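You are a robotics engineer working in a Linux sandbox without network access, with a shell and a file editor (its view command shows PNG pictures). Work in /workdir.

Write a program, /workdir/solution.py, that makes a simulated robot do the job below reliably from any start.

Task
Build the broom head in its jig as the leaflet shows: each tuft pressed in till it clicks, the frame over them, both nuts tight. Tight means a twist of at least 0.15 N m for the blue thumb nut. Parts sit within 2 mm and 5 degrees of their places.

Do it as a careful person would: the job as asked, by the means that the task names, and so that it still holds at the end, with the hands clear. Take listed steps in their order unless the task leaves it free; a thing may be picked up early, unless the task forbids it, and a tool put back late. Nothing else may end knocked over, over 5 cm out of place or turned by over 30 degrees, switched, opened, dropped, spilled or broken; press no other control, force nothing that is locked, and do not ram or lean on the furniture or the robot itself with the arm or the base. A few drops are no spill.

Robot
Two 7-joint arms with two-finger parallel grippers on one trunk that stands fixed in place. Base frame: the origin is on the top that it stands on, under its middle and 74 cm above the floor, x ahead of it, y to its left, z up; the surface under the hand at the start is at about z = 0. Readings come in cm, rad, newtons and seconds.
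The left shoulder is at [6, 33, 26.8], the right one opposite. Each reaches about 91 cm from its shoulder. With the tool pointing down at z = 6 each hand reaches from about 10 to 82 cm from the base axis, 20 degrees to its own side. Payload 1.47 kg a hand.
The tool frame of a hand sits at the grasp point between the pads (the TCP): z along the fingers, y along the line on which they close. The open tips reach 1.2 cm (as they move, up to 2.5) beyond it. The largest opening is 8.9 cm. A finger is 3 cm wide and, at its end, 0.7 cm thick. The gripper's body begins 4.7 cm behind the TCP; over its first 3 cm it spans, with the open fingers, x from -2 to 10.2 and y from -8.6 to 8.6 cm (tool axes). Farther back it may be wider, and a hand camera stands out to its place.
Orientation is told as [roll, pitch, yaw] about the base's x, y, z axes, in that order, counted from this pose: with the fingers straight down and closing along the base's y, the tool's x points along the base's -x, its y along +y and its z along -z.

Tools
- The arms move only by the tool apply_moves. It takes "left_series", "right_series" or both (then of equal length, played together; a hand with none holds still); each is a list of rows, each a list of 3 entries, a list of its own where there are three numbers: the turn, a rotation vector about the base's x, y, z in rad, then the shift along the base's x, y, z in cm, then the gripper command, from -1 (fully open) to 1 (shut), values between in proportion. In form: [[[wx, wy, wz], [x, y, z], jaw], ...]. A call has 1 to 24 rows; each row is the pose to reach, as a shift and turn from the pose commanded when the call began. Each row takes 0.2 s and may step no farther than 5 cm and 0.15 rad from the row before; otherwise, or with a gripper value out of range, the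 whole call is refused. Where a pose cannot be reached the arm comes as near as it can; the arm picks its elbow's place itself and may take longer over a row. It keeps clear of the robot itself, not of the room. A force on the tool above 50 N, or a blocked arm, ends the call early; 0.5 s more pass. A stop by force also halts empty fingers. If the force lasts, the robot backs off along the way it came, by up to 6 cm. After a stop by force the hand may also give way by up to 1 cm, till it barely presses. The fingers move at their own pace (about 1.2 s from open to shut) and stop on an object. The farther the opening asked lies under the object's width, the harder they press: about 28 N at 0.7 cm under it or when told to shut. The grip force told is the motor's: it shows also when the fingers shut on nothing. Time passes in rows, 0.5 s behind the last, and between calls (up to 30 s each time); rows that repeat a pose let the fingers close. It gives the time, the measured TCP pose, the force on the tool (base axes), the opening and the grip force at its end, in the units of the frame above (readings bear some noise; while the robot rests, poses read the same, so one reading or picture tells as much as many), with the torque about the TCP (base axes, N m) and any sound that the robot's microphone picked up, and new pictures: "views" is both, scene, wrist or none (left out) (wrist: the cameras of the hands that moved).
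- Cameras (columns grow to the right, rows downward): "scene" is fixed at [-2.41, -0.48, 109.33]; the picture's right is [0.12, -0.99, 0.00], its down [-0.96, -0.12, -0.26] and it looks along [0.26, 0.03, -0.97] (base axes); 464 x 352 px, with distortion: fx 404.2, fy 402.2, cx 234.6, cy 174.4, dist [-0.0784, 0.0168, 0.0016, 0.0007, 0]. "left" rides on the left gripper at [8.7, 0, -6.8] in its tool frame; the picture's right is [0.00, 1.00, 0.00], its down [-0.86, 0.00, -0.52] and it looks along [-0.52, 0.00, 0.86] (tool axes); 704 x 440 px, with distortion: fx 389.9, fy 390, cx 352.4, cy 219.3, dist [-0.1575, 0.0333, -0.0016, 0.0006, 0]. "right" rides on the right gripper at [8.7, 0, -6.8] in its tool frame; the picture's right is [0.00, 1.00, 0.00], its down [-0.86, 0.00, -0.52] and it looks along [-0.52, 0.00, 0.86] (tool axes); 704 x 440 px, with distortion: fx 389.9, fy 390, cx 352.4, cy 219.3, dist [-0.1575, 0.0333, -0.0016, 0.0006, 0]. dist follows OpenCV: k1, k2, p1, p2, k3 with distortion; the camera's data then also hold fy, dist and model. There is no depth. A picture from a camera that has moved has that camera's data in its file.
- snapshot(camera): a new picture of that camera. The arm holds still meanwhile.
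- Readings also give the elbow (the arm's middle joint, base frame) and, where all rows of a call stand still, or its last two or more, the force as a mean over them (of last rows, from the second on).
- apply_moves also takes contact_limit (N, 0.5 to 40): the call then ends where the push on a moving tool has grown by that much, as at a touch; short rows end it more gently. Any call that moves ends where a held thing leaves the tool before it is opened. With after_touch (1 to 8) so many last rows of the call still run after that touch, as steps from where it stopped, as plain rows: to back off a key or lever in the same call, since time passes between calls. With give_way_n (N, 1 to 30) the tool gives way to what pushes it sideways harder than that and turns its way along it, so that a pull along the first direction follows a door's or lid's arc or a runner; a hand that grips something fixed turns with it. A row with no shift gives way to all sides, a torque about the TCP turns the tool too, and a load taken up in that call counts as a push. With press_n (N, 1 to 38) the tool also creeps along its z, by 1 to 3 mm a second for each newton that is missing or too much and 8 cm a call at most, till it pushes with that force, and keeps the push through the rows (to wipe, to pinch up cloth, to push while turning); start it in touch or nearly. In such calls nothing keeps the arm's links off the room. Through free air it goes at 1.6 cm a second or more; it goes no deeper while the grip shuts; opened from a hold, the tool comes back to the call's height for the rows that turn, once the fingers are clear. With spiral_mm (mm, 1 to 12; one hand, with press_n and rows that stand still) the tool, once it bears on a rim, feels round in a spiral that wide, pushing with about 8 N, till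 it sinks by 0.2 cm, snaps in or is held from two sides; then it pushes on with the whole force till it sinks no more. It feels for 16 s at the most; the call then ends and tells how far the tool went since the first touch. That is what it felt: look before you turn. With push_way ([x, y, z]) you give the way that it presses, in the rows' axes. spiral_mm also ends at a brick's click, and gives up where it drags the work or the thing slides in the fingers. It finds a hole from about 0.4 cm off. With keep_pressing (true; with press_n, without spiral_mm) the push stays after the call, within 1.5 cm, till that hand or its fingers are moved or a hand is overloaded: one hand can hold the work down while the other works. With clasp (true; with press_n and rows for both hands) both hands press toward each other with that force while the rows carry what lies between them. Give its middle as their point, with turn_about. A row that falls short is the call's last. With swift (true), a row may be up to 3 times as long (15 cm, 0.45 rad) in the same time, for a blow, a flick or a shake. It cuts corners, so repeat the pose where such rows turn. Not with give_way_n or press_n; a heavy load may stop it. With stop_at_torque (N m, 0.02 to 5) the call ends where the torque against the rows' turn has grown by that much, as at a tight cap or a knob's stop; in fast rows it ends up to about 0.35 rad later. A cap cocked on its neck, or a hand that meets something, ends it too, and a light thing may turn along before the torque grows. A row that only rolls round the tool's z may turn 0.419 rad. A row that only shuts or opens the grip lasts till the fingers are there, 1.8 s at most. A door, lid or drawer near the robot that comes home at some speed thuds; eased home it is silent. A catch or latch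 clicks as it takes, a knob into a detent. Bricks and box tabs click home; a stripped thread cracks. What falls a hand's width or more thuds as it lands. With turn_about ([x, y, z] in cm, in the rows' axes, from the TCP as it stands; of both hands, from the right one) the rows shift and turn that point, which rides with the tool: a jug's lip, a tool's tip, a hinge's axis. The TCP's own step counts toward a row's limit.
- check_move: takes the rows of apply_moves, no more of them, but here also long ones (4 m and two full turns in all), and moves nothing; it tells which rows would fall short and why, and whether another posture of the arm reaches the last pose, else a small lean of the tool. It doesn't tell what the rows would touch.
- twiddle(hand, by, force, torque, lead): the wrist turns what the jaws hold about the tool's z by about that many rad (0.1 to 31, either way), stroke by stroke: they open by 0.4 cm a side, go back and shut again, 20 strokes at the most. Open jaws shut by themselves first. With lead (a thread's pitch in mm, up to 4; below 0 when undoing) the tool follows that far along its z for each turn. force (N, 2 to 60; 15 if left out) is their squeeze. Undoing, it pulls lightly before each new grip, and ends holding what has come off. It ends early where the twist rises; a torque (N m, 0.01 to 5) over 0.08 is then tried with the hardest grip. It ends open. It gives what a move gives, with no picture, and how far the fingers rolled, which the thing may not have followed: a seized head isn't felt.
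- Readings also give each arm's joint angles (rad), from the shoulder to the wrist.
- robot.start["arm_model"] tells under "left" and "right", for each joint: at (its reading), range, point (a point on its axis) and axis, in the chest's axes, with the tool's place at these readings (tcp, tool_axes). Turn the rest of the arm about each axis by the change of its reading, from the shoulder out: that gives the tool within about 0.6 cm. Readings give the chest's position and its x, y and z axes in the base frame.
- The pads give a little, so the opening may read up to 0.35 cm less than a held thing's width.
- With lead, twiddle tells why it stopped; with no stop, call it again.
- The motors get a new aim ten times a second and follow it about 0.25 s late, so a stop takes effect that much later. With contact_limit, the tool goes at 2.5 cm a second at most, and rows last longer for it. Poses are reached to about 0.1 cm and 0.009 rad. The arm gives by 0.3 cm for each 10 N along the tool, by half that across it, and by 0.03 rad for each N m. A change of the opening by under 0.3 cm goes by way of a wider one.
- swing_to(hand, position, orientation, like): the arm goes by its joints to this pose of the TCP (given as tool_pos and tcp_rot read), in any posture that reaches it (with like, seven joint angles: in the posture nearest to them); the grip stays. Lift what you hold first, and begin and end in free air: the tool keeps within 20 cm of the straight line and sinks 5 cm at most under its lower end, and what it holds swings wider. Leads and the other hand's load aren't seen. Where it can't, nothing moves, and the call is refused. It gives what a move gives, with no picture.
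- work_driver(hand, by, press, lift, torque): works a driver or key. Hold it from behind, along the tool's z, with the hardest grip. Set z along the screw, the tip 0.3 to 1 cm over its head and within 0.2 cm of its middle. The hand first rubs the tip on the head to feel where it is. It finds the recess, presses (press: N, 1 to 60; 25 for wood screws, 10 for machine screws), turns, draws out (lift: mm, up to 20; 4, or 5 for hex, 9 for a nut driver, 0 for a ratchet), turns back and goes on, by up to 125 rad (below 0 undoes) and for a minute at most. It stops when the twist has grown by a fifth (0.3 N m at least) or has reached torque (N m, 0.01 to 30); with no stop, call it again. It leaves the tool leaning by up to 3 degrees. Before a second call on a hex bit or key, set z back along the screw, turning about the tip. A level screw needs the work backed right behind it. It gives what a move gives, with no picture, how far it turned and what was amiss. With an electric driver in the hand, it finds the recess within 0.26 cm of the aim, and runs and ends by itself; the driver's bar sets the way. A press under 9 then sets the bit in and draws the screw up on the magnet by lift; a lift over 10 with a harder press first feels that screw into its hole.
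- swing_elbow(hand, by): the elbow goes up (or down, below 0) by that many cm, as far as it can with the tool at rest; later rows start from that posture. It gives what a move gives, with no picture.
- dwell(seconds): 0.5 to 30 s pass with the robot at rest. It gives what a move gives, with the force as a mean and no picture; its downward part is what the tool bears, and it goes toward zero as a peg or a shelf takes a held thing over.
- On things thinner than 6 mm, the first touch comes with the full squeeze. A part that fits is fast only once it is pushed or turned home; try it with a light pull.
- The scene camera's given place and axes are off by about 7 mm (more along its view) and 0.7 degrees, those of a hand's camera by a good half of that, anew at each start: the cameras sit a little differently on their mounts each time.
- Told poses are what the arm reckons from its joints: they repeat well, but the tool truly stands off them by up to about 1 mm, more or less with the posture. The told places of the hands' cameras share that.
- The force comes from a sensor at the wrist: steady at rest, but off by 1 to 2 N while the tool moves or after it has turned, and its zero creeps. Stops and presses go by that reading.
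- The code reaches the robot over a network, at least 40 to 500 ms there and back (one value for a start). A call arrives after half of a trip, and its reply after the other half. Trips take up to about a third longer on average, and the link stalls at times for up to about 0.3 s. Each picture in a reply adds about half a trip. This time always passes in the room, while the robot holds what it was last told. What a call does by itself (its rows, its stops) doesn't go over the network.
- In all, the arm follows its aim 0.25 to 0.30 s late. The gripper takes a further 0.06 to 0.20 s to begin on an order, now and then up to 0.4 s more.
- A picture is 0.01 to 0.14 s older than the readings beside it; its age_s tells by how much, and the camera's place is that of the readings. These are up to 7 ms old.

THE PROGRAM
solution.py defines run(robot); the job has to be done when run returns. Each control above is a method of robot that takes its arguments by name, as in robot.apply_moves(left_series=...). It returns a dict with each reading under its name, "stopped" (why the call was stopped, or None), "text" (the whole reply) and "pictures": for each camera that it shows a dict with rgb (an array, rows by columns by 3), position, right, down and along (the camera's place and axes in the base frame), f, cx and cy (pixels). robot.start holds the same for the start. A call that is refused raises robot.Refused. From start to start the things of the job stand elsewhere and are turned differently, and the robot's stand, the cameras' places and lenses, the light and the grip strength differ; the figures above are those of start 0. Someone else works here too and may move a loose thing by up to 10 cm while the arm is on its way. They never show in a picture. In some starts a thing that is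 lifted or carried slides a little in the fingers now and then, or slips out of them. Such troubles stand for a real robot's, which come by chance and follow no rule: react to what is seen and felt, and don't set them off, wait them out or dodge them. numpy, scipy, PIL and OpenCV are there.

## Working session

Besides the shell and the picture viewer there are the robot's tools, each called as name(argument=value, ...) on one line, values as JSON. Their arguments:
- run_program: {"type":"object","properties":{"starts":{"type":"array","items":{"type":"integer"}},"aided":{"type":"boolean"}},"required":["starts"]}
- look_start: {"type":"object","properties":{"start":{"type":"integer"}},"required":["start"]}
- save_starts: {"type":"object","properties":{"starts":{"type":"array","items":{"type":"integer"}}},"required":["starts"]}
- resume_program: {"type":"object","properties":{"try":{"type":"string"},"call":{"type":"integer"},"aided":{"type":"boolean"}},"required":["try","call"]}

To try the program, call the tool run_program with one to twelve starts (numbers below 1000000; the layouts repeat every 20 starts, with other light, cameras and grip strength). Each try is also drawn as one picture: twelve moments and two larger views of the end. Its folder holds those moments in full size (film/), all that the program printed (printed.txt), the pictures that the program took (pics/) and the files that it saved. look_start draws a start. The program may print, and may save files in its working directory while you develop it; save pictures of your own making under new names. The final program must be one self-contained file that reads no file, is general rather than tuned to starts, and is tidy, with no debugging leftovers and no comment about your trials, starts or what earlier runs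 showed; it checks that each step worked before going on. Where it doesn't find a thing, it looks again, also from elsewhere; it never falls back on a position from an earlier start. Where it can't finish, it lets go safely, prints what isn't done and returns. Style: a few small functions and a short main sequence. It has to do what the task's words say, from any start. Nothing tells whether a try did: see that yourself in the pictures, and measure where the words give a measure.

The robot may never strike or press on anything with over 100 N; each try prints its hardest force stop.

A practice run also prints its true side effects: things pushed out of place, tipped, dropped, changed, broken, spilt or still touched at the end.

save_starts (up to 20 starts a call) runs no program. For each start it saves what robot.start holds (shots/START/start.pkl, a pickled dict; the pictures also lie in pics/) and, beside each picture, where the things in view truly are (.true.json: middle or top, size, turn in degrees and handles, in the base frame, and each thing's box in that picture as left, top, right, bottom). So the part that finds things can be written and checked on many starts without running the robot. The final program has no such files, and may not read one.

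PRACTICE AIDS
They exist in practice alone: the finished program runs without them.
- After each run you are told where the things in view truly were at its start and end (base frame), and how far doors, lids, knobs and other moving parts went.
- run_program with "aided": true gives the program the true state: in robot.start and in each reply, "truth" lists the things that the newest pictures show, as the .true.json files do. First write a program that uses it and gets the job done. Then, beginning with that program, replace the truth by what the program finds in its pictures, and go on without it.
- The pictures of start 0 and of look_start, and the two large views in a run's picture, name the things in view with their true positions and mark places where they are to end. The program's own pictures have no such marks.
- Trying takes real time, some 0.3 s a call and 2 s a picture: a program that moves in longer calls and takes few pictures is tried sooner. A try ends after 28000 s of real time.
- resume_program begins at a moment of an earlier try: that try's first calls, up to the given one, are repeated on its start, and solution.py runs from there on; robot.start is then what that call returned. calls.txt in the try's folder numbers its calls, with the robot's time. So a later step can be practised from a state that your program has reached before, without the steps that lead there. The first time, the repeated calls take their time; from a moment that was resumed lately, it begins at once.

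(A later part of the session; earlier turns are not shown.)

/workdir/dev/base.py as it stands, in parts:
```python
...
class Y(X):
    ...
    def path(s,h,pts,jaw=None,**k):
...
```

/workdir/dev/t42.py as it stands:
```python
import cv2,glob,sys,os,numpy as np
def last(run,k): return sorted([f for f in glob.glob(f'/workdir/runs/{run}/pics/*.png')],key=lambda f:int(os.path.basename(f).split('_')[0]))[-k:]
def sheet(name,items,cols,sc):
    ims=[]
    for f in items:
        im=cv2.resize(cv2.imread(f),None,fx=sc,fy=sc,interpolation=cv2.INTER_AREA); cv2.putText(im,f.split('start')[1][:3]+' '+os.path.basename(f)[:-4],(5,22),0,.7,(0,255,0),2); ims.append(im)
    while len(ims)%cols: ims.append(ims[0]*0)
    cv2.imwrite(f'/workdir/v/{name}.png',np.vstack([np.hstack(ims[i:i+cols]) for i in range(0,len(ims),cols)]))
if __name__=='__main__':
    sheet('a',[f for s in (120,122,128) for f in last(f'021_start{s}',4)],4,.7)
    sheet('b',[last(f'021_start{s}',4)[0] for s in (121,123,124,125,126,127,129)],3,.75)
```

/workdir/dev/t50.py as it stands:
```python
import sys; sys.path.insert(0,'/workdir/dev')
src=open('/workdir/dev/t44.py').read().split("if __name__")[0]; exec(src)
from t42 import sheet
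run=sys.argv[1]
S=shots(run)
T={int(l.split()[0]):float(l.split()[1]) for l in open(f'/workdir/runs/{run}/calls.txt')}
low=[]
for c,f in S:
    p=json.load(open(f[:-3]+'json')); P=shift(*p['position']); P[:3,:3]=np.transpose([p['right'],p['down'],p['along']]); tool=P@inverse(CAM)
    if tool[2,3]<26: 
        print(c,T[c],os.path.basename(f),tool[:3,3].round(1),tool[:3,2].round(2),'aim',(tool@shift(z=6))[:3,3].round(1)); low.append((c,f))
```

run_program(starts=[141,142,148,150,155,156,158,159,164,167])

```text
start 141: the program ran to its end; ended at 2783 s after 1662 calls; force stops 0; side effects: none; picture: runs/028_start141/film.png
truly, at the start (base frame, cm): white clamp frame middle [30.0, 5.0, 3.4], turned -90.0 degrees; black bristle tuft middle [33.8, 37.9, 5.2], turned 23.0 degrees; black bristle tuft middle [21.7, 24.8, 4.3], turned 124.0 degrees; black bristle tuft middle [43.5, 48.2, 4.3], turned 126.0 degrees; black bristle tuft middle [21.7, 40.7, 4.3], turned -100.0 degrees; yellow bristle tuft middle [52.2, -18.9, 4.3], turned -137.0 degrees; yellow bristle tuft middle [29.1, -39.1, 4.3], turned -105.0 degrees; yellow bristle tuft middle [52.7, -27.8, 4.3], turned 55.0 degrees; yellow bristle tuft middle [43.9, -26.5, 5.2], turned -81.0 degrees; blue thumb nut middle [43.3, 28.1, 1.9], turned 134.0 degrees; blue thumb nut middle [21.7, -1.4, 1.0], turned -158.0 degrees; red broom block middle [39.5, 5.0, 6.7], turned -90.0 degrees; broom jig middle [35.5, 5.0, 3.4], turned -90.0 degrees; broom head leaflet middle [62.6, 10.3, 13.3], turned -96.0 degrees; black tuft board middle [37.5, 35.5, 1.0], turned -90.0 degrees; yellow tuft board middle [37.5, -25.5, 1.0], turned -90.0 degrees
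truly, at the end (base frame, cm): white clamp frame middle [30.0, 5.0, 3.4], turned -90.0 degrees; black bristle tuft middle [63.6, 31.2, 1.9], turned -110.0 degrees; black bristle tuft middle [39.5, 11.5, 11.2], turned 90.0 degrees; yellow bristle tuft middle [39.5, 8.9, 11.2], turned 90.0 degrees; blue thumb nut middle [43.3, 28.1, 1.9], turned 134.0 degrees; blue thumb nut middle [21.7, -1.4, 1.0], turned -158.0 degrees; orange t-shirt middle [41.1, 67.9, 3.5], its own corners (two of the hem, then the upper outer ends) [[38.3, 64.6, 0.6], [39.4, 70.4, 0.5], [37.9, 76.6, 0.5], [44.8, 63.1, 0.5]], the middle of its top edge [42.8, 73.5, 2.6], 20% lying open; blue washing tub middle [40.0, 68.0, 3.5], turned -90.0 degrees; dish cloth middle [11.6, 69.4, 0.0], its own corners [[-1.1, 82.4, 0.1], [-1.6, 57.5, 0.1], [23.7, 56.8, 0.1], [24.1, 81.7, 0.1]], 100% lying open; black tuft board middle [37.5, 35.5, 1.0], turned -90.0 degrees
Trouble with a black tuft: the left hand did not get there. stopped (left hand): the held thing left the tool; the commanded pose is now the measured one
Trouble with a black tuft: the left hand was stopped in row 7 (left hand): the held thing left the tool; the commanded pose is now the measured one
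Trouble with a black tuft: none is in sight and in reach
Trouble with a black tuft: none is in sight and in reach
Trouble with a black tuft: none is in sight and in reach
Trouble with a black tuft: none is in sight and in reach
Trouble with a black tuft: none is in sight and in reach
Trouble with a black tuft: none is in sight and in reach
Trouble with a black tuft: none is in sight and in reach
Trouble with a black tuft: none is in sight and in reach
Trouble with a black tuft: none is in sight and in reach
Trouble with a black tuft: none is in sight and in reach
Trouble with a black tuft: none is in sight and in reach
Trouble with a black tuft: none is in sight and in reach
Not fitted: black tuft, clamp frame, thumb nut, thumb nut

start 142: the program ran to its end; ended at 1912 s after 1254 calls; force stops 0; side effects: none; picture: runs/028_start142/film.png
truly, at the start (base frame, cm): white clamp frame middle [30.0, -5.0, 3.4], turned -90.0 degrees; black bristle tuft middle [22.7, 17.5, 4.3], turned 72.0 degrees; black bristle tuft middle [38.9, 17.7, 5.2], turned -86.0 degrees; black bristle tuft middle [51.7, 34.4, 4.3], turned 140.0 degrees; black bristle tuft middle [33.5, 31.0, 5.2], turned -95.0 degrees; yellow bristle tuft middle [46.5, -33.9, 5.2], turned -108.0 degrees; yellow bristle tuft middle [33.4, -32.1, 5.2], turned 2.0 degrees; yellow bristle tuft middle [28.5, -41.7, 5.2], turned -90.0 degrees; yellow bristle tuft middle [23.1, -32.2, 4.3], turned 58.0 degrees; blue thumb nut middle [21.5, 25.1, 1.0], turned -76.0 degrees; blue thumb nut middle [47.8, -39.0, 1.9], turned -90.0 degrees; red broom block middle [39.5, -5.0, 6.7], turned -90.0 degrees; yellow tuft board middle [37.5, -35.5, 1.0], turned -90.0 degrees; broom jig middle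 [35.5, -5.0, 3.4], turned -90.0 degrees; broom head leaflet middle [61.5, -10.8, 13.3], turned -88.0 degrees; black tuft board middle [37.5, 25.5, 1.0], turned -90.0 degrees
truly, at the end (base frame, cm): white clamp frame middle [39.4, -4.9, 8.9], turned -90.0 degrees; black bristle tuft middle [39.5, 4.2, 11.2], turned 90.0 degrees; black bristle tuft middle [39.5, -11.4, 11.2], turned -90.0 degrees; black bristle tuft middle [39.5, -14.0, 11.2], turned 90.0 degrees; black bristle tuft middle [39.5, 1.6, 11.2], turned -90.0 degrees; yellow bristle tuft middle [39.5, -6.2, 11.2], turned -90.0 degrees; yellow bristle tuft middle [39.5, -3.6, 11.2], turned 90.0 degrees; yellow bristle tuft middle [39.5, -8.8, 11.2], turned 89.0 degrees; yellow bristle tuft middle [39.5, -1.0, 11.2], turned 90.0 degrees; blue thumb nut middle [39.5, -19.1, 10.5], turned 28.0 degrees; blue thumb nut middle [39.5, 9.3, 10.5], turned 52.0 degrees; orange t-shirt middle [41.1, 57.9, 3.5], its own corners (two of the hem, then the upper outer ends) [[38.3, 54.5, 0.6], [39.4, 60.3, 0.5], [37.9, 66.5, 0.5], [44.8, 53.1, 0.5]], the middle of its top edge [42.7, 63.5, 2.6], 20% lying open; blue washing tub middle [40.0, 58.0, 3.5], turned -90.0 degrees; dish cloth middle [11.6, 59.4, 0.0], its own corners [[-1.2, 72.4, 0.1], [-1.6, 47.5, 0.1], [23.7, 46.8, 0.1], [24.1, 71.7, 0.1]], 100% lying open; yellow tuft board middle [37.5, -35.5, 1.0], turned -90.0 degrees; black tuft board middle [37.5, 25.5, 1.0], turned -90.0 degrees
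Trouble with a thumb nut: the fingers missed it
The broom head is built.

start 148: the program ran to its end; ended at 1980 s after 1137 calls; force stops 0; side effects: none; picture: runs/028_start148/film.png
truly, at the start (base frame, cm): white clamp frame middle [30.0, 5.0, 3.4], turned -90.0 degrees; black bristle tuft middle [38.5, 24.8, 4.3], turned 121.0 degrees; black bristle tuft middle [29.5, 42.1, 5.2], turned -37.0 degrees; black bristle tuft middle [35.8, 36.4, 5.2], turned 91.0 degrees; black bristle tuft middle [22.3, 27.2, 4.3], turned 115.0 degrees; yellow bristle tuft middle [48.7, 9.6, 4.3], turned -4.0 degrees; yellow bristle tuft middle [21.7, -29.8, 4.3], turned -34.0 degrees; yellow bristle tuft middle [46.6, -24.0, 5.2], turned 92.0 degrees; yellow bristle tuft middle [31.3, -37.3, 4.3], turned 176.0 degrees; blue thumb nut middle [50.2, 45.5, 1.0], turned -77.0 degrees; blue thumb nut middle [49.0, -3.3, 1.0], turned 62.0 degrees; red broom block middle [39.5, 5.0, 6.7], turned -90.0 degrees; broom jig middle [35.5, 5.0, 3.4], turned -90.0 degrees; yellow tuft board middle [37.5, -25.5, 1.0], turned -90.0 degrees; black tuft board middle [37.5, 35.5, 1.0], turned -90.0 degrees; broom head leaflet middle [62.4, -1.8, 13.3], turned -90.0 degrees
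truly, at the end (base frame, cm): white clamp frame middle [39.5, 5.1, 8.9], turned -90.0 degrees; black bristle tuft middle [39.5, -4.0, 11.2], turned -90.0 degrees; black bristle tuft middle [39.5, 11.6, 11.2], turned -90.0 degrees; black bristle tuft middle [39.5, -1.4, 11.2], turned 90.0 degrees; black bristle tuft middle [39.5, 14.2, 11.2], turned -90.0 degrees; yellow bristle tuft middle [39.5, 6.4, 11.2], turned -90.0 degrees; yellow bristle tuft middle [39.5, 9.0, 11.2], turned -91.0 degrees; yellow bristle tuft middle [39.5, 3.8, 11.2], turned 90.0 degrees; yellow bristle tuft middle [39.5, 1.2, 11.2], turned 90.0 degrees; blue thumb nut middle [39.5, 19.3, 10.5], turned 30.0 degrees; blue thumb nut middle [39.5, -9.1, 10.5], turned -85.0 degrees; orange t-shirt middle [41.1, 67.9, 3.5], its own corners (two of the hem, then the upper outer ends) [[38.3, 64.5, 0.6], [39.4, 70.3, 0.5], [37.9, 76.5, 0.5], [44.8, 63.1, 0.5]], the middle of its top edge [42.7, 73.5, 2.6], 20% lying open; blue washing tub middle [40.0, 68.0, 3.5], turned -90.0 degrees; dish cloth middle [11.6, 69.4, 0.0], its own corners [[-1.2, 82.4, 0.1], [-1.6, 57.5, 0.1], [23.6, 56.8, 0.1], [24.1, 81.7, 0.1]], 100% lying open; black tuft board middle [37.5, 35.5, 1.0], turned -90.0 degrees; yellow tuft board middle [37.5, -25.5, 1.0], turned -90.0 degrees
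The broom head is built.

start 150: the program ran to its end; ended at 1739 s after 1213 calls; force stops 0; side effects: none; picture: runs/028_start150/film.png
truly, at the start (base frame, cm): white clamp frame middle [30.0, -5.0, 3.4], turned -90.0 degrees; black bristle tuft middle [34.9, 14.7, 4.3], turned -174.0 degrees; black bristle tuft middle [23.9, 37.8, 4.3], turned 179.0 degrees; black bristle tuft middle [45.7, 17.6, 5.2], turned -38.0 degrees; black bristle tuft middle [31.9, 38.1, 4.3], turned 39.0 degrees; yellow bristle tuft middle [34.7, -32.1, 5.2], turned -60.0 degrees; yellow bristle tuft middle [32.8, -25.1, 4.3], turned 66.0 degrees; yellow bristle tuft middle [46.8, -43.6, 5.2], turned 162.0 degrees; yellow bristle tuft middle [51.8, -38.3, 4.3], turned -106.0 degrees; blue thumb nut middle [47.4, 35.1, 1.5], turned -16.0 degrees; blue thumb nut middle [24.6, -33.2, 1.0], turned 156.0 degrees; red broom block middle [39.5, -5.0, 6.7], turned -90.0 degrees; yellow tuft board middle [39.3, -36.0, 1.0], turned -88.0 degrees; broom jig middle [35.5, -5.0, 3.4], turned -90.0 degrees; broom head leaflet middle [64.0, -9.8, 13.3], turned -86.0 degrees; black tuft board middle [37.5, 25.5, 1.0], turned -90.0 degrees
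truly, at the end (base frame, cm): white clamp frame middle [39.5, -5.0, 8.9], turned -90.0 degrees; black bristle tuft middle [39.5, -14.1, 11.2], turned -90.0 degrees; black bristle tuft middle [39.6, 4.1, 11.2], turned -90.0 degrees; black bristle tuft middle [39.5, -11.5, 11.2], turned 90.0 degrees; black bristle tuft middle [39.6, 1.5, 11.2], turned 89.0 degrees; yellow bristle tuft middle [39.5, -8.9, 11.2], turned -90.0 degrees; yellow bristle tuft middle [39.6, -1.1, 11.2], turned -90.0 degrees; yellow bristle tuft middle [39.5, -6.3, 11.2], turned 90.0 degrees; yellow bristle tuft middle [39.5, -3.7, 11.2], turned -90.0 degrees; blue thumb nut middle [39.6, 9.2, 10.5], turned 48.0 degrees; blue thumb nut middle [39.5, -19.2, 10.5], turned -60.0 degrees; orange t-shirt middle [41.1, 57.9, 3.5], its own corners (two of the hem, then the upper outer ends) [[38.3, 54.5, 0.6], [39.4, 60.3, 0.5], [37.9, 66.5, 0.5], [44.8, 53.1, 0.5]], the middle of its top edge [42.7, 63.5, 2.6], 20% lying open; blue washing tub middle [40.0, 58.0, 3.5], turned -90.0 degrees; dish cloth middle [11.6, 59.4, 0.0], its own corners [[-1.2, 72.4, 0.1], [-1.6, 47.5, 0.1], [23.7, 46.8, 0.1], [24.1, 71.7, 0.1]], 100% lying open; yellow tuft board middle [39.3, -36.0, 1.0], turned -88.0 degrees; black tuft board middle [37.5, 25.5, 1.0], turned -90.0 degrees
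Trouble with a thumb nut: the fingers missed it
Trouble with a thumb nut: the left hand did not get there. 
The broom head is built.

start 155: the program ran to its end; ended at 2451 s after 1729 calls; force stops 0; side effects: none; picture: runs/028_start155/film.png
truly, at the start (base frame, cm): white clamp frame middle [30.0, -5.0, 3.4], turned -90.0 degrees; black bristle tuft middle [39.5, 31.9, 5.2], turned -109.0 degrees; black bristle tuft middle [53.0, 23.6, 4.3], turned -147.0 degrees; black bristle tuft middle [39.7, 15.3, 4.3], turned -57.0 degrees; black bristle tuft middle [18.9, 13.1, 4.3], turned 67.0 degrees; yellow bristle tuft middle [35.6, -48.3, 4.3], turned -18.0 degrees; yellow bristle tuft middle [27.6, -27.6, 5.2], turned 27.0 degrees; yellow bristle tuft middle [49.5, -40.1, 4.3], turned -122.0 degrees; yellow bristle tuft middle [35.6, -29.2, 5.2], turned -167.0 degrees; blue thumb nut middle [23.9, 19.4, 1.0], turned -152.0 degrees; blue thumb nut middle [22.4, -29.6, 1.0], turned 142.0 degrees; red broom block middle [39.5, -5.0, 6.7], turned -90.0 degrees; broom jig middle [35.5, -5.0, 3.4], turned -90.0 degrees; broom head leaflet middle [63.9, -8.0, 13.3], turned -93.0 degrees; black tuft board middle [37.5, 25.5, 1.0], turned -90.0 degrees; yellow tuft board middle [37.5, -35.5, 1.0], turned -90.0 degrees
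truly, at the end (base frame, cm): white clamp frame middle [39.3, -5.1, 8.9], turned -90.0 degrees; black bristle tuft middle [39.4, 1.5, 11.2], turned -90.0 degrees; black bristle tuft middle [39.4, 4.1, 11.2], turned 90.0 degrees; yellow bristle tuft middle [39.4, -1.1, 11.2], turned 90.0 degrees; blue thumb nut middle [39.4, 9.2, 10.5], turned -165.0 degrees; orange t-shirt middle [41.1, 57.9, 3.5], its own corners (two of the hem, then the upper outer ends) [[38.3, 54.5, 0.6], [39.4, 60.3, 0.5], [37.9, 66.5, 0.5], [44.8, 53.1, 0.5]], the middle of its top edge [42.7, 63.5, 2.6], 20% lying open; blue washing tub middle [40.0, 58.0, 3.5], turned -90.0 degrees; dish cloth middle [11.6, 59.4, 0.0], its own corners [[-1.2, 72.4, 0.1], [-1.6, 47.5, 0.1], [23.7, 46.8, 0.1], [24.1, 71.7, 0.1]], 100% lying open; yellow tuft board middle [37.5, -35.5, 1.0], turned -90.0 degrees; black tuft board middle [37.5, 25.5, 1.0], turned -90.0 degrees
Trouble with a black tuft: it does not go in
Trouble with a black tuft: it does not go in
The broom head is built.

start 156: the program ran to its end; ended at 1765 s after 1234 calls; force stops 0; side effects: none; picture: runs/028_start156/film.png
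truly, at the start (base frame, cm): white clamp frame middle [30.0, 5.0, 3.4], turned -90.0 degrees; black bristle tuft middle [20.6, 23.2, 4.3], turned 53.0 degrees; black bristle tuft middle [45.3, 24.9, 4.3], turned -113.0 degrees; black bristle tuft middle [22.3, 40.2, 4.3], turned 40.0 degrees; black bristle tuft middle [39.9, 46.3, 4.3], turned 111.0 degrees; yellow bristle tuft middle [22.4, -22.0, 4.3], turned -77.0 degrees; yellow bristle tuft middle [32.9, -19.9, 5.2], turned 9.0 degrees; yellow bristle tuft middle [51.3, -24.5, 4.3], turned -145.0 degrees; yellow bristle tuft middle [41.5, -15.3, 4.3], turned -47.0 degrees; blue thumb nut middle [21.6, 29.3, 1.0], turned -45.0 degrees; blue thumb nut middle [42.5, -37.7, 1.0], turned 9.0 degrees; red broom block middle [39.5, 5.0, 6.7], turned -90.0 degrees; yellow tuft board middle [37.5, -25.5, 1.0], turned -90.0 degrees; broom jig middle [35.5, 5.0, 3.4], turned -90.0 degrees; broom head leaflet middle [61.0, 2.1, 13.3], turned -88.0 degrees; black tuft board middle [37.5, 35.5, 1.0], turned -90.0 degrees
truly, at the end (base frame, cm): white clamp frame middle [39.5, 5.0, 8.9], turned -90.0 degrees; black bristle tuft middle [39.5, 14.1, 11.2], turned 90.0 degrees; black bristle tuft middle [39.4, -4.1, 11.2], turned 90.0 degrees; black bristle tuft middle [39.5, 11.5, 11.2], turned 89.0 degrees; black bristle tuft middle [39.5, -1.5, 11.2], turned -90.0 degrees; yellow bristle tuft middle [39.5, 8.9, 11.2], turned -90.0 degrees; yellow bristle tuft middle [39.5, 3.7, 11.2], turned 90.0 degrees; yellow bristle tuft middle [39.5, 6.3, 11.2], turned 90.0 degrees; yellow bristle tuft middle [39.5, 1.1, 11.2], turned -90.0 degrees; blue thumb nut middle [39.4, -9.2, 10.5], turned 93.0 degrees; blue thumb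 nut middle [39.5, 19.2, 10.5], turned 56.0 degrees; orange t-shirt middle [41.1, 67.9, 3.5], its own corners (two of the hem, then the upper outer ends) [[38.3, 64.5, 0.6], [39.4, 70.3, 0.5], [37.9, 76.5, 0.5], [44.8, 63.1, 0.5]], the middle of its top edge [42.7, 73.5, 2.6], 20% lying open; blue washing tub middle [40.0, 68.0, 3.5], turned -90.0 degrees; dish cloth middle [11.6, 69.4, 0.0], its own corners [[-1.2, 82.4, 0.1], [-1.6, 57.5, 0.1], [23.6, 56.8, 0.1], [24.1, 81.7, 0.1]], 100% lying open; black tuft board middle [37.5, 35.5, 1.0], turned -90.0 degrees; yellow tuft board middle [37.5, -25.5, 1.0], turned -90.0 degrees
The broom head is built.

start 158: the program ran to its end; ended at 1693 s after 1112 calls; force stops 0; side effects: none; picture: runs/028_start158/film.png
truly, at the start (base frame, cm): white clamp frame middle [30.0, -5.0, 3.4], turned -90.0 degrees; black bristle tuft middle [50.7, 29.6, 4.3], turned 45.0 degrees; black bristle tuft middle [52.2, 21.0, 4.3], turned -30.0 degrees; black bristle tuft middle [22.0, 18.7, 4.3], turned 160.0 degrees; black bristle tuft middle [43.7, 14.5, 4.3], turned 83.0 degrees; yellow bristle tuft middle [42.2, -48.9, 4.3], turned 79.0 degrees; yellow bristle tuft middle [49.4, -18.7, 4.3], turned -147.0 degrees; yellow bristle tuft middle [32.4, -25.1, 4.3], turned 68.0 degrees; yellow bristle tuft middle [14.7, -24.2, 4.3], turned 98.0 degrees; blue thumb nut middle [40.3, 22.3, 1.9], turned -149.0 degrees; blue thumb nut middle [21.6, -32.4, 1.0], turned 0.0 degrees; yellow tuft board middle [37.5, -35.5, 1.0], turned -90.0 degrees; red broom block middle [39.5, -5.0, 6.7], turned -90.0 degrees; broom jig middle [35.5, -5.0, 3.4], turned -90.0 degrees; broom head leaflet middle [64.0, -11.5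, 13.3], turned -92.0 degrees; black tuft board middle [37.5, 25.5, 1.0], turned -90.0 degrees
truly, at the end (base frame, cm): white clamp frame middle [39.6, -5.0, 8.9], turned -90.0 degrees; black bristle tuft middle [39.6, -11.5, 11.2], turned 90.0 degrees; black bristle tuft middle [39.6, 1.5, 11.2], turned -90.0 degrees; black bristle tuft middle [39.6, 4.1, 11.2], turned -90.0 degrees; black bristle tuft middle [39.6, -14.1, 11.2], turned -90.0 degrees; yellow bristle tuft middle [39.6, -6.3, 11.2], turned -90.0 degrees; yellow bristle tuft middle [39.6, -3.7, 11.2], turned 89.0 degrees; yellow bristle tuft middle [39.6, -8.9, 11.2], turned 90.0 degrees; yellow bristle tuft middle [39.6, -1.1, 11.2], turned 89.0 degrees; blue thumb nut middle [39.6, 9.2, 10.5], turned -165.0 degrees; blue thumb nut middle [39.5, -19.2, 10.5], turned -55.0 degrees; orange t-shirt middle [41.1, 57.9, 3.5], its own corners (two of the hem, then the upper outer ends) [[38.3, 54.5, 0.6], [39.4, 60.3, 0.5], [37.9, 66.5, 0.5], [44.8, 53.1, 0.5]], the middle of its top edge [42.7, 63.5, 2.6], 20% lying open; blue washing tub middle [40.0, 58.0, 3.5], turned -90.0 degrees; dish cloth middle [11.6, 59.4, 0.0], its own corners [[-1.2, 72.4, 0.1], [-1.6, 47.5, 0.1], [23.7, 46.8, 0.1], [24.1, 71.7, 0.1]], 100% lying open; yellow tuft board middle [37.5, -35.5, 1.0], turned -90.0 degrees; black tuft board middle [37.5, 25.5, 1.0], turned -90.0 degrees
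The broom head is built.

start 159: the program ran to its end; ended at 1612 s after 955 calls; force stops 0; side effects: none; picture: runs/028_start159/film.png
truly, at the start (base frame, cm): white clamp frame middle [25.0, 0.0, 3.4], turned -90.0 degrees; black bristle tuft middle [17.2, 24.6, 4.3], turned 154.0 degrees; black bristle tuft middle [30.5, 20.9, 4.3], turned -19.0 degrees; black bristle tuft middle [41.1, 26.8, 5.2], turned 150.0 degrees; black bristle tuft middle [46.8, 28.0, 4.3], turned 115.0 degrees; yellow bristle tuft middle [17.7, -26.9, 4.3], turned -27.0 degrees; yellow bristle tuft middle [41.1, -32.8, 5.2], turned -108.0 degrees; yellow bristle tuft middle [47.7, -24.7, 4.3], turned 19.0 degrees; yellow bristle tuft middle [34.7, -31.4, 5.2], turned -28.0 degrees; blue thumb nut middle [39.5, 20.5, 1.0], turned -143.0 degrees; blue thumb nut middle [39.0, -19.7, 1.0], turned -129.0 degrees; yellow tuft board middle [32.5, -30.5, 1.0], turned -90.0 degrees; red broom block middle [34.5, 0.0, 6.7], turned -90.0 degrees; broom jig middle [30.5, 0.0, 3.4], turned -90.0 degrees; broom head leaflet middle [59.3, 3.1, 13.3], turned -91.0 degrees
truly, at the end (base frame, cm): white clamp frame middle [34.6, -0.2, 8.9], turned -91.0 degrees; black bristle tuft middle [34.6, 9.0, 11.2], turned -91.0 degrees; black bristle tuft middle [34.6, 6.4, 11.2], turned 89.0 degrees; black bristle tuft middle [34.5, -6.6, 11.2], turned -91.0 degrees; black bristle tuft middle [34.5, -9.2, 11.2], turned -91.0 degrees; yellow bristle tuft middle [34.6, 3.8, 11.2], turned 89.0 degrees; yellow bristle tuft middle [34.5, -1.4, 11.2], turned 90.0 degrees; yellow bristle tuft middle [34.5, -4.0, 11.2], turned -91.0 degrees; yellow bristle tuft middle [34.5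, 1.2, 11.2], turned 89.0 degrees; blue thumb nut middle [34.6, 14.1, 10.5], turned 116.0 degrees; blue thumb nut middle [34.4, -14.3, 10.5], turned 93.0 degrees; orange t-shirt middle [36.1, 62.9, 3.5], its own corners (two of the hem, then the upper outer ends) [[33.3, 59.5, 0.6], [34.4, 65.3, 0.5], [32.9, 71.5, 0.5], [39.8, 58.1, 0.5]], the middle of its top edge [37.7, 68.5, 2.6], 20% lying open; blue washing tub middle [35.0, 63.0, 3.5], turned -90.0 degrees; dish cloth middle [6.6, 64.4, 0.0], its own corners [[-6.2, 77.4, 0.1], [-6.6, 52.5, 0.1], [18.6, 51.8, 0.1], [19.1, 76.7, 0.1]], 100% lying open; black tuft board middle [32.5, 30.5, 1.0], turned -90.0 degrees; yellow tuft board middle [32.5, -30.5, 1.0], turned -90.0 degrees
The broom head is built.

start 164: the program ran to its end; ended at 2434 s after 1848 calls; force stops 0; side effects: broom block tipped; broom block was pushed out of place; picture: runs/028_start164/film.png
truly, at the start (base frame, cm): white clamp frame middle [25.0, 10.0, 3.4], turned -90.0 degrees; black bristle tuft middle [23.5, 35.3, 5.2], turned -47.0 degrees; black bristle tuft middle [32.4, 51.6, 4.3], turned 6.0 degrees; black bristle tuft middle [45.9, 44.8, 4.3], turned -54.0 degrees; black bristle tuft middle [31.9, 32.2, 5.2], turned -134.0 degrees; yellow bristle tuft middle [44.9, -34.9, 4.3], turned 114.0 degrees; yellow bristle tuft middle [37.5, -10.4, 4.3], turned -67.0 degrees; blue thumb nut middle [15.3, 23.9, 1.0], turned 114.0 degrees; blue thumb nut middle [46.1, -27.8, 1.0], turned 109.0 degrees; yellow tuft board middle [32.5, -20.5, 1.0], turned -90.0 degrees; red broom block middle [34.5, 10.0, 6.7], turned -90.0 degrees; broom jig middle [30.5, 10.0, 3.4], turned -90.0 degrees; broom head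 leaflet middle [58.9, 17.9, 13.3], turned -89.0 degrees; black tuft board middle [32.5, 40.5, 1.0], turned -90.0 degrees
truly, at the end (base frame, cm): white clamp frame middle [46.8, 10.0, 4.1], turned -90.0 degrees; black bristle tuft middle [44.8, 19.1, 3.0], turned 90.0 degrees; black bristle tuft middle [44.7, 0.9, 3.0], turned -90.0 degrees; black bristle tuft middle [44.7, 3.5, 3.0], turned 90.0 degrees; black bristle tuft middle [44.8, 16.5, 3.0], turned -90.0 degrees; yellow bristle tuft middle [44.7, 6.1, 3.0], turned -90.0 degrees; yellow bristle tuft middle [44.8, 8.7, 3.0], turned 90.0 degrees; yellow bristle tuft middle [44.8, 13.9, 3.0], turned -90.0 degrees; yellow bristle tuft middle [44.8, 11.3, 3.0], turned 90.0 degrees; blue thumb nut middle [47.7, -25.3, 1.0], turned 84.0 degrees; blue thumb nut middle [45.4, 24.2, 3.3], turned -93.0 degrees; orange t-shirt middle [36.1, 72.9, 3.5], its own corners (two of the hem, then the upper outer ends) [[33.3, 69.5, 0.6], [34.4, 75.3, 0.5], [32.9, 81.5, 0.5], [39.8, 68.1, 0.5]], the middle of its top edge [37.7, 78.5, 2.6], 20% lying open; blue washing tub middle [35.0, 73.0, 3.5], turned -90.0 degrees; black tuft board middle [32.5, 40.5, 1.0], turned -90.0 degrees; yellow tuft board middle [32.5, -20.5, 1.0], turned -90.0 degrees; dish cloth middle [6.6, 74.4, 0.0], its own corners [[-6.1, 87.4, 0.1], [-6.6, 62.5, 0.1], [18.7, 61.8, 0.1], [19.1, 86.7, 0.1]], 100% lying open
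Trouble with a yellow tuft: the left arm refused a move: it found no way there; nothing moved
Trouble with a thumb nut: the right arm refused a move: it found no way there; nothing moved
Trouble with a thumb nut: the right arm refused a move: it found no way there; nothing moved
Trouble with a thumb nut: the right arm refused a move: it found no way there; nothing moved
Trouble with a thumb nut: the broom head is not where it was
Trouble with a thumb nut: the broom head is not where it was
Trouble with a thumb nut: the broom head is not where it was
Trouble with a thumb nut: the broom head is not where it was
Trouble with a thumb nut: the broom head is not where it was
Trouble with a thumb nut: the broom head is not where it was
Trouble with a thumb nut: the broom head is not where it was
Trouble with a thumb nut: the broom head is not where it was
Trouble with a thumb nut: the broom head is not where it was
Not fitted: thumb nut

start 167: the program ran to its end; ended at 1404 s after 996 calls; force stops 0; side effects: none; picture: runs/028_start167/film.png
truly, at the start (base frame, cm): white clamp frame middle [30.0, 15.0, 3.4], turned -90.0 degrees; black bristle tuft middle [21.4, 34.2, 4.3], turned -54.0 degrees; black bristle tuft middle [29.1, 42.1, 5.2], turned -28.0 degrees; black bristle tuft middle [50.5, 44.8, 4.3], turned 87.0 degrees; black bristle tuft middle [44.5, 56.2, 4.3], turned -67.0 degrees; yellow bristle tuft middle [43.9, -16.1, 5.2], turned -109.0 degrees; yellow bristle tuft middle [37.6, -30.3, 4.3], turned -114.0 degrees; blue thumb nut middle [35.1, -5.0, 1.0], turned -89.0 degrees; red broom block middle [39.5, 15.0, 6.7], turned -90.0 degrees; broom jig middle [35.5, 15.0, 3.4], turned -90.0 degrees; broom head leaflet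 middle [64.6, 14.5, 13.3], turned -91.0 degrees; yellow tuft board middle [37.5, -15.5, 1.0], turned -90.0 degrees; black tuft board middle [37.5, 45.5, 1.0], turned -90.0 degrees
truly, at the end (base frame, cm): white clamp frame middle [39.6, 14.9, 8.9], turned -90.0 degrees; black bristle tuft middle [39.6, 24.1, 11.2], turned 91.0 degrees; black bristle tuft middle [39.6, 21.5, 11.2], turned 90.0 degrees; black bristle tuft middle [39.6, 5.9, 11.2], turned 90.0 degrees; black bristle tuft middle [39.6, 8.5, 11.2], turned 91.0 degrees; yellow bristle tuft middle [39.6, 16.3, 11.2], turned 90.0 degrees; yellow bristle tuft middle [39.6, 13.7, 11.2], turned -90.0 degrees; yellow bristle tuft middle [39.6, 11.1, 11.2], turned 90.0 degrees; yellow bristle tuft middle [39.6, 18.9, 11.2], turned 90.0 degrees; blue thumb nut middle [39.6, 0.8, 10.5], turned 164.0 degrees; blue thumb nut middle [39.6, 29.2, 10.5], turned -25.0 degrees; black tuft board middle [37.5, 45.5, 1.0], turned -90.0 degrees; orange t-shirt middle [41.1, 77.9, 3.5], its own corners (two of the hem, then the upper outer ends) [[38.3, 74.5, 0.6], [39.4, 80.3, 0.5], [37.9, 86.5, 0.5], [44.8, 73.1, 0.5]], the middle of its top edge [42.6, 83.5, 2.6], 20% lying open; blue washing tub middle [40.0, 78.0, 3.5], turned -90.0 degrees; yellow tuft board middle [37.5, -15.5, 1.0], turned -90.0 degrees; dish cloth middle [11.6, 79.4, 0.0], its own corners [[-1.2, 92.4, 0.1], [-1.6, 67.5, 0.1], [23.6, 66.8, 0.1], [24.1, 91.7, 0.1]], 100% lying open
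The broom head is built.
```

```bash
cd /workdir && timeout 60 python3 dev/t50.py 026_start164 | tail -9; python3 - <<'E'
import sys,glob,os; sys.path.insert(0,'dev')
from t42 import *
sheet('a',[f for r in ('028_start155','026_start140','026_start154') for f in last(r,4)],4,.55)
E
timeout 60 python3 dev/t50.py 028_start164 | tail -9; grep -n -i "refus" runs/028_start164/calls.txt | tail -20; ls runs/028_start164/film
```

```text
867 1256.0 927_right.png [34.5 24.2 16.4] [-0.  0. -1.] aim [34.5 24.2 10.4]
877 1266.6 937_right.png [34.6 24.3 16.3] [ 0.  0. -1.] aim [34.6 24.3 10.3]
887 1277.0 947_right.png [34.6 24.2 16.3] [ 0.  0. -1.] aim [34.6 24.3 10.3]
897 1286.6 957_right.png [34.7 24.3 16.3] [-0.    0.01 -1.  ] aim [34.7 24.3 10.3]
907 1297.1 968_right.png [34.6 24.3 16.3] [-0.  0. -1.] aim [34.6 24.3 10.3]
917 1307.4 978_right.png [34.7 24.2 16.3] [ 0.    0.01 -1.  ] aim [34.7 24.3 10.3]
1123 1633.9 1191_right.png [19.2 21.4  7.5] [-0.58  0.4  -0.71] aim [15.7 23.8  3.3]
1206 1757.2 1287_right.png [19.  20.8  7.2] [-0.55  0.45 -0.7 ] aim [15.7 23.6  3. ]
1219 1773.8 1307_right.png [ 47.7 -25.7   6. ] [-0.25  0.66 -0.71] aim [ 46.2 -21.7   1.8]
00_0s.png
01_45s.png
02_128s.png
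03_213s.png
04_336s.png
05_548s.png
06_853s.png
07_1052s.png
08_1297s.png
09_1597s.png
10_2069s.png
11_2434s.pngTraceback (most recent call last):
  File "/workdir/dev/t50.py", line 5, in <module>
    S=shots(run)
  File "<string>", line 7, in shots
FileNotFoundError: [Errno 2] No such file or directory: '/workdir/runs/026_start164/calls.txt'
```

View /workdir/v/a.png

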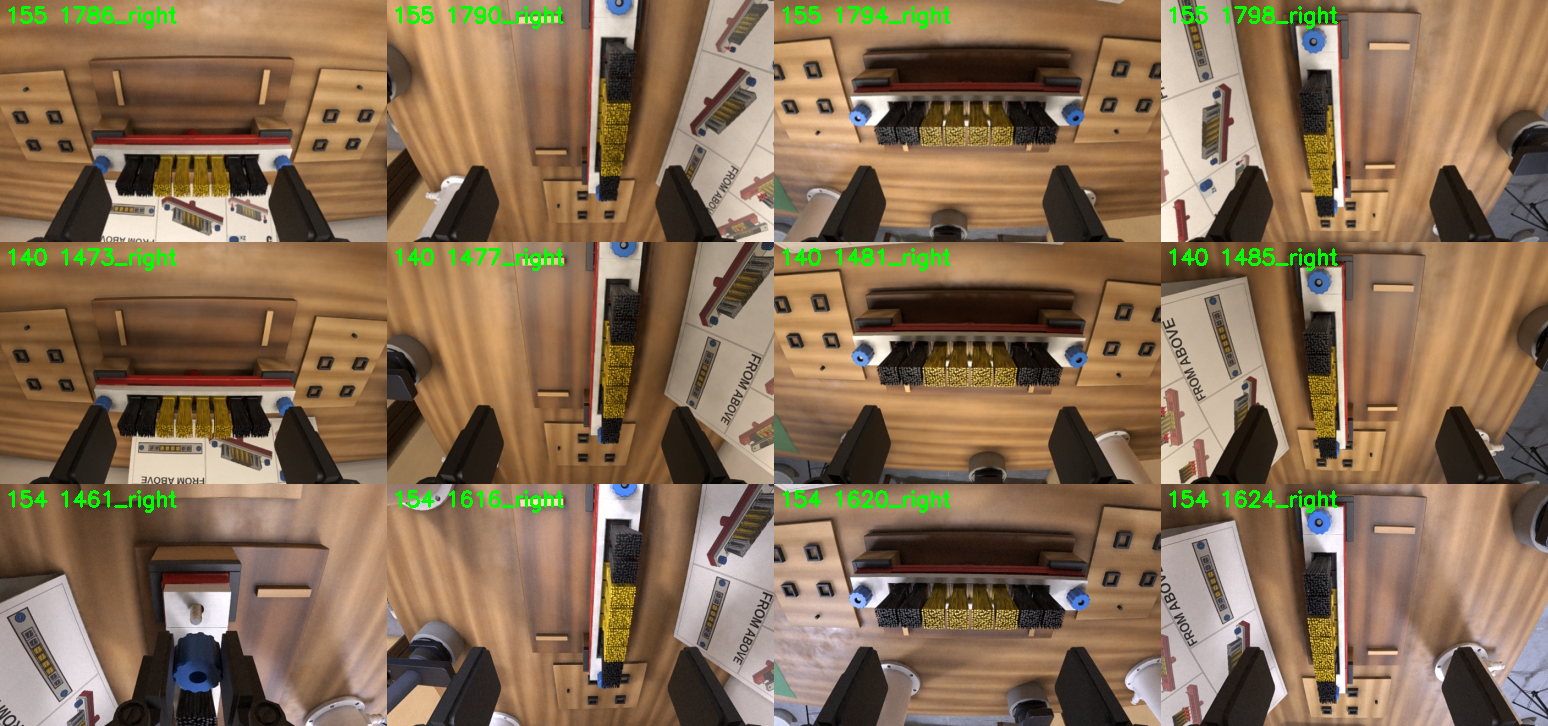

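View /workdir/runs/028_start164/film.png

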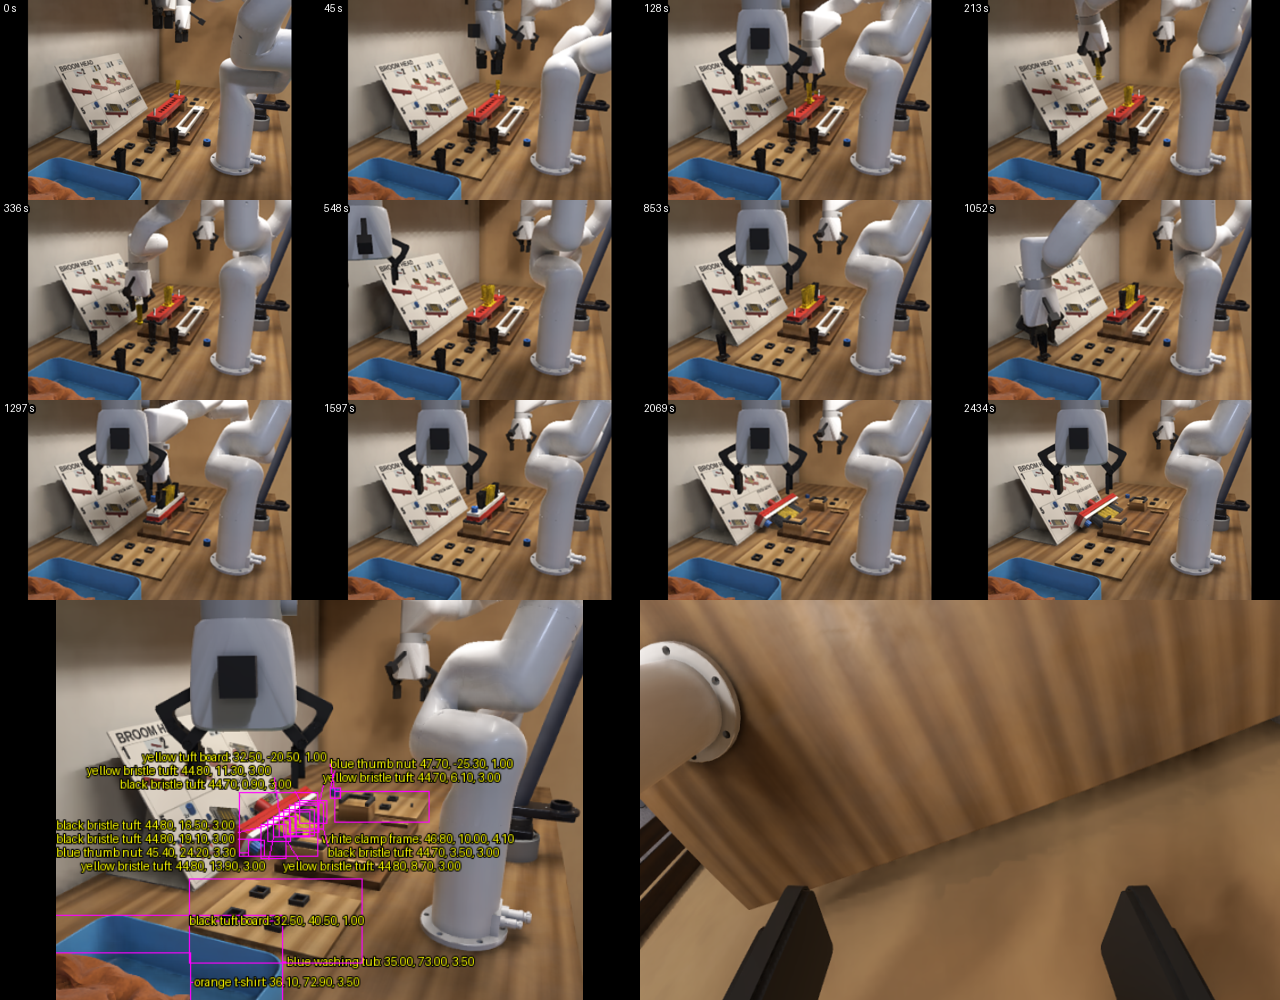

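View /workdir/runs/028_start141/film.png

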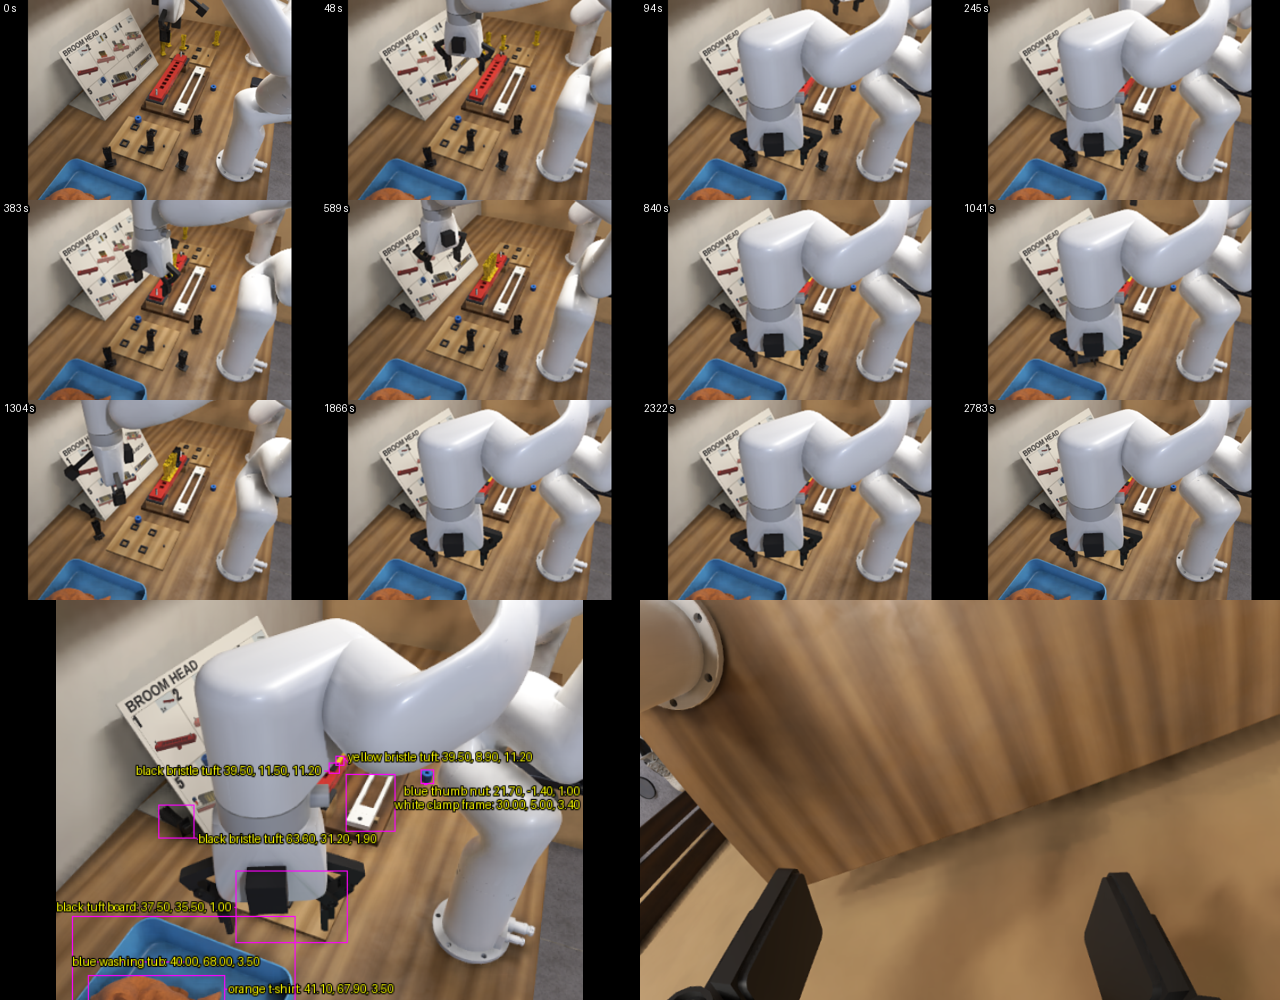

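```bash
cd /workdir && python3 - <<'E'
import sys,glob,os; sys.path.insert(0,'dev')
from t42 import *
F=last('028_start164',9999); n=lambda f:int(os.path.basename(f).split('_')[0])
print([os.path.basename(f)[:-4] for f in F if 1150<n(f)<1340])
pick=[f for f in F if 1250<n(f)<1287][:3]+[f for f in F if 1287<=n(f)<1340][:6]
sheet('a',pick,3,.65)
E
awk '$1>=1200 && $1<=1230' runs/028_start164/calls.txt | tr '\n' ';'; md5sum solution.py runs/028_start164/solution.py
```

```text
['1151_left', '1157_right', '1161_right', '1165_right', '1169_right', '1173_right', '1177_right', '1181_right', '1186_right', '1191_right', '1223_left', '1227_left', '1231_left', '1235_left', '1239_left', '1244_left', '1248_left', '1252_left', '1258_right', '1262_right', '1266_right', '1270_right', '1274_right', '1278_right', '1282_right', '1287_right', '1307_right', '1320_left', '1324_left', '1328_left', '1332_left', '1336_left']
1200 1723.0 s apply_moves;1201 1723.1 s snapshot;1202 1752.3 s apply_moves;1203 1754.1 s swing_to;1204 1756.3 s apply_moves;1205 1757.1 s apply_moves;1206 1757.2 s snapshot;1207 1758.2 s apply_moves;1208 1761.0 s apply_moves;1209 1761.8 s apply_moves;1210 1762.6 s apply_moves;1211 1763.4 s apply_moves;1212 1764.8 s apply_moves;1213 1765.8 s apply_moves;1214 1767.1 s apply_moves;1215 1768.3 s apply_moves;1216 1770.5 s swing_to;1217 1772.9 s apply_moves;1218 1773.7 s apply_moves;1219 1773.8 s snapshot;1220 1774.9 s apply_moves;1221 1775.7 s apply_moves;1222 1776.8 s apply_moves;1223 1780.4 s apply_moves;1224 1781.6 s apply_moves;1225 1783.0 s apply_moves;1226 1785.6 s apply_moves;1227 1787.3 s swing_to;1228 1788.1 s apply_moves;1229 1791.5 s swing_to;1230 1792.3 s apply_moves;47252051acd3c7015c085ace9657dce8  solution.py
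47252051acd3c7015c085ace9657dce8  runs/028_start164/solution.py
```

View /workdir/v/a.png

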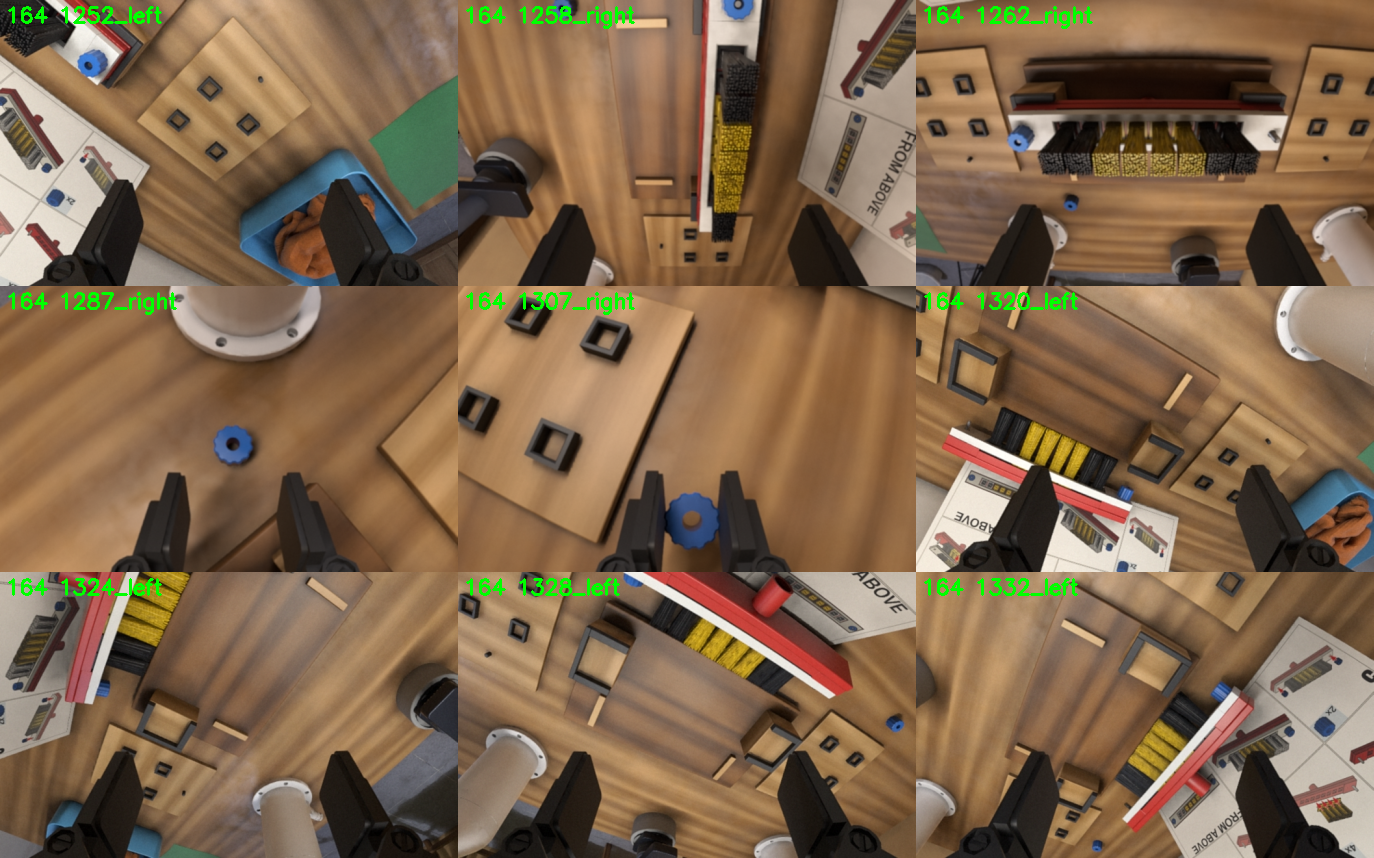

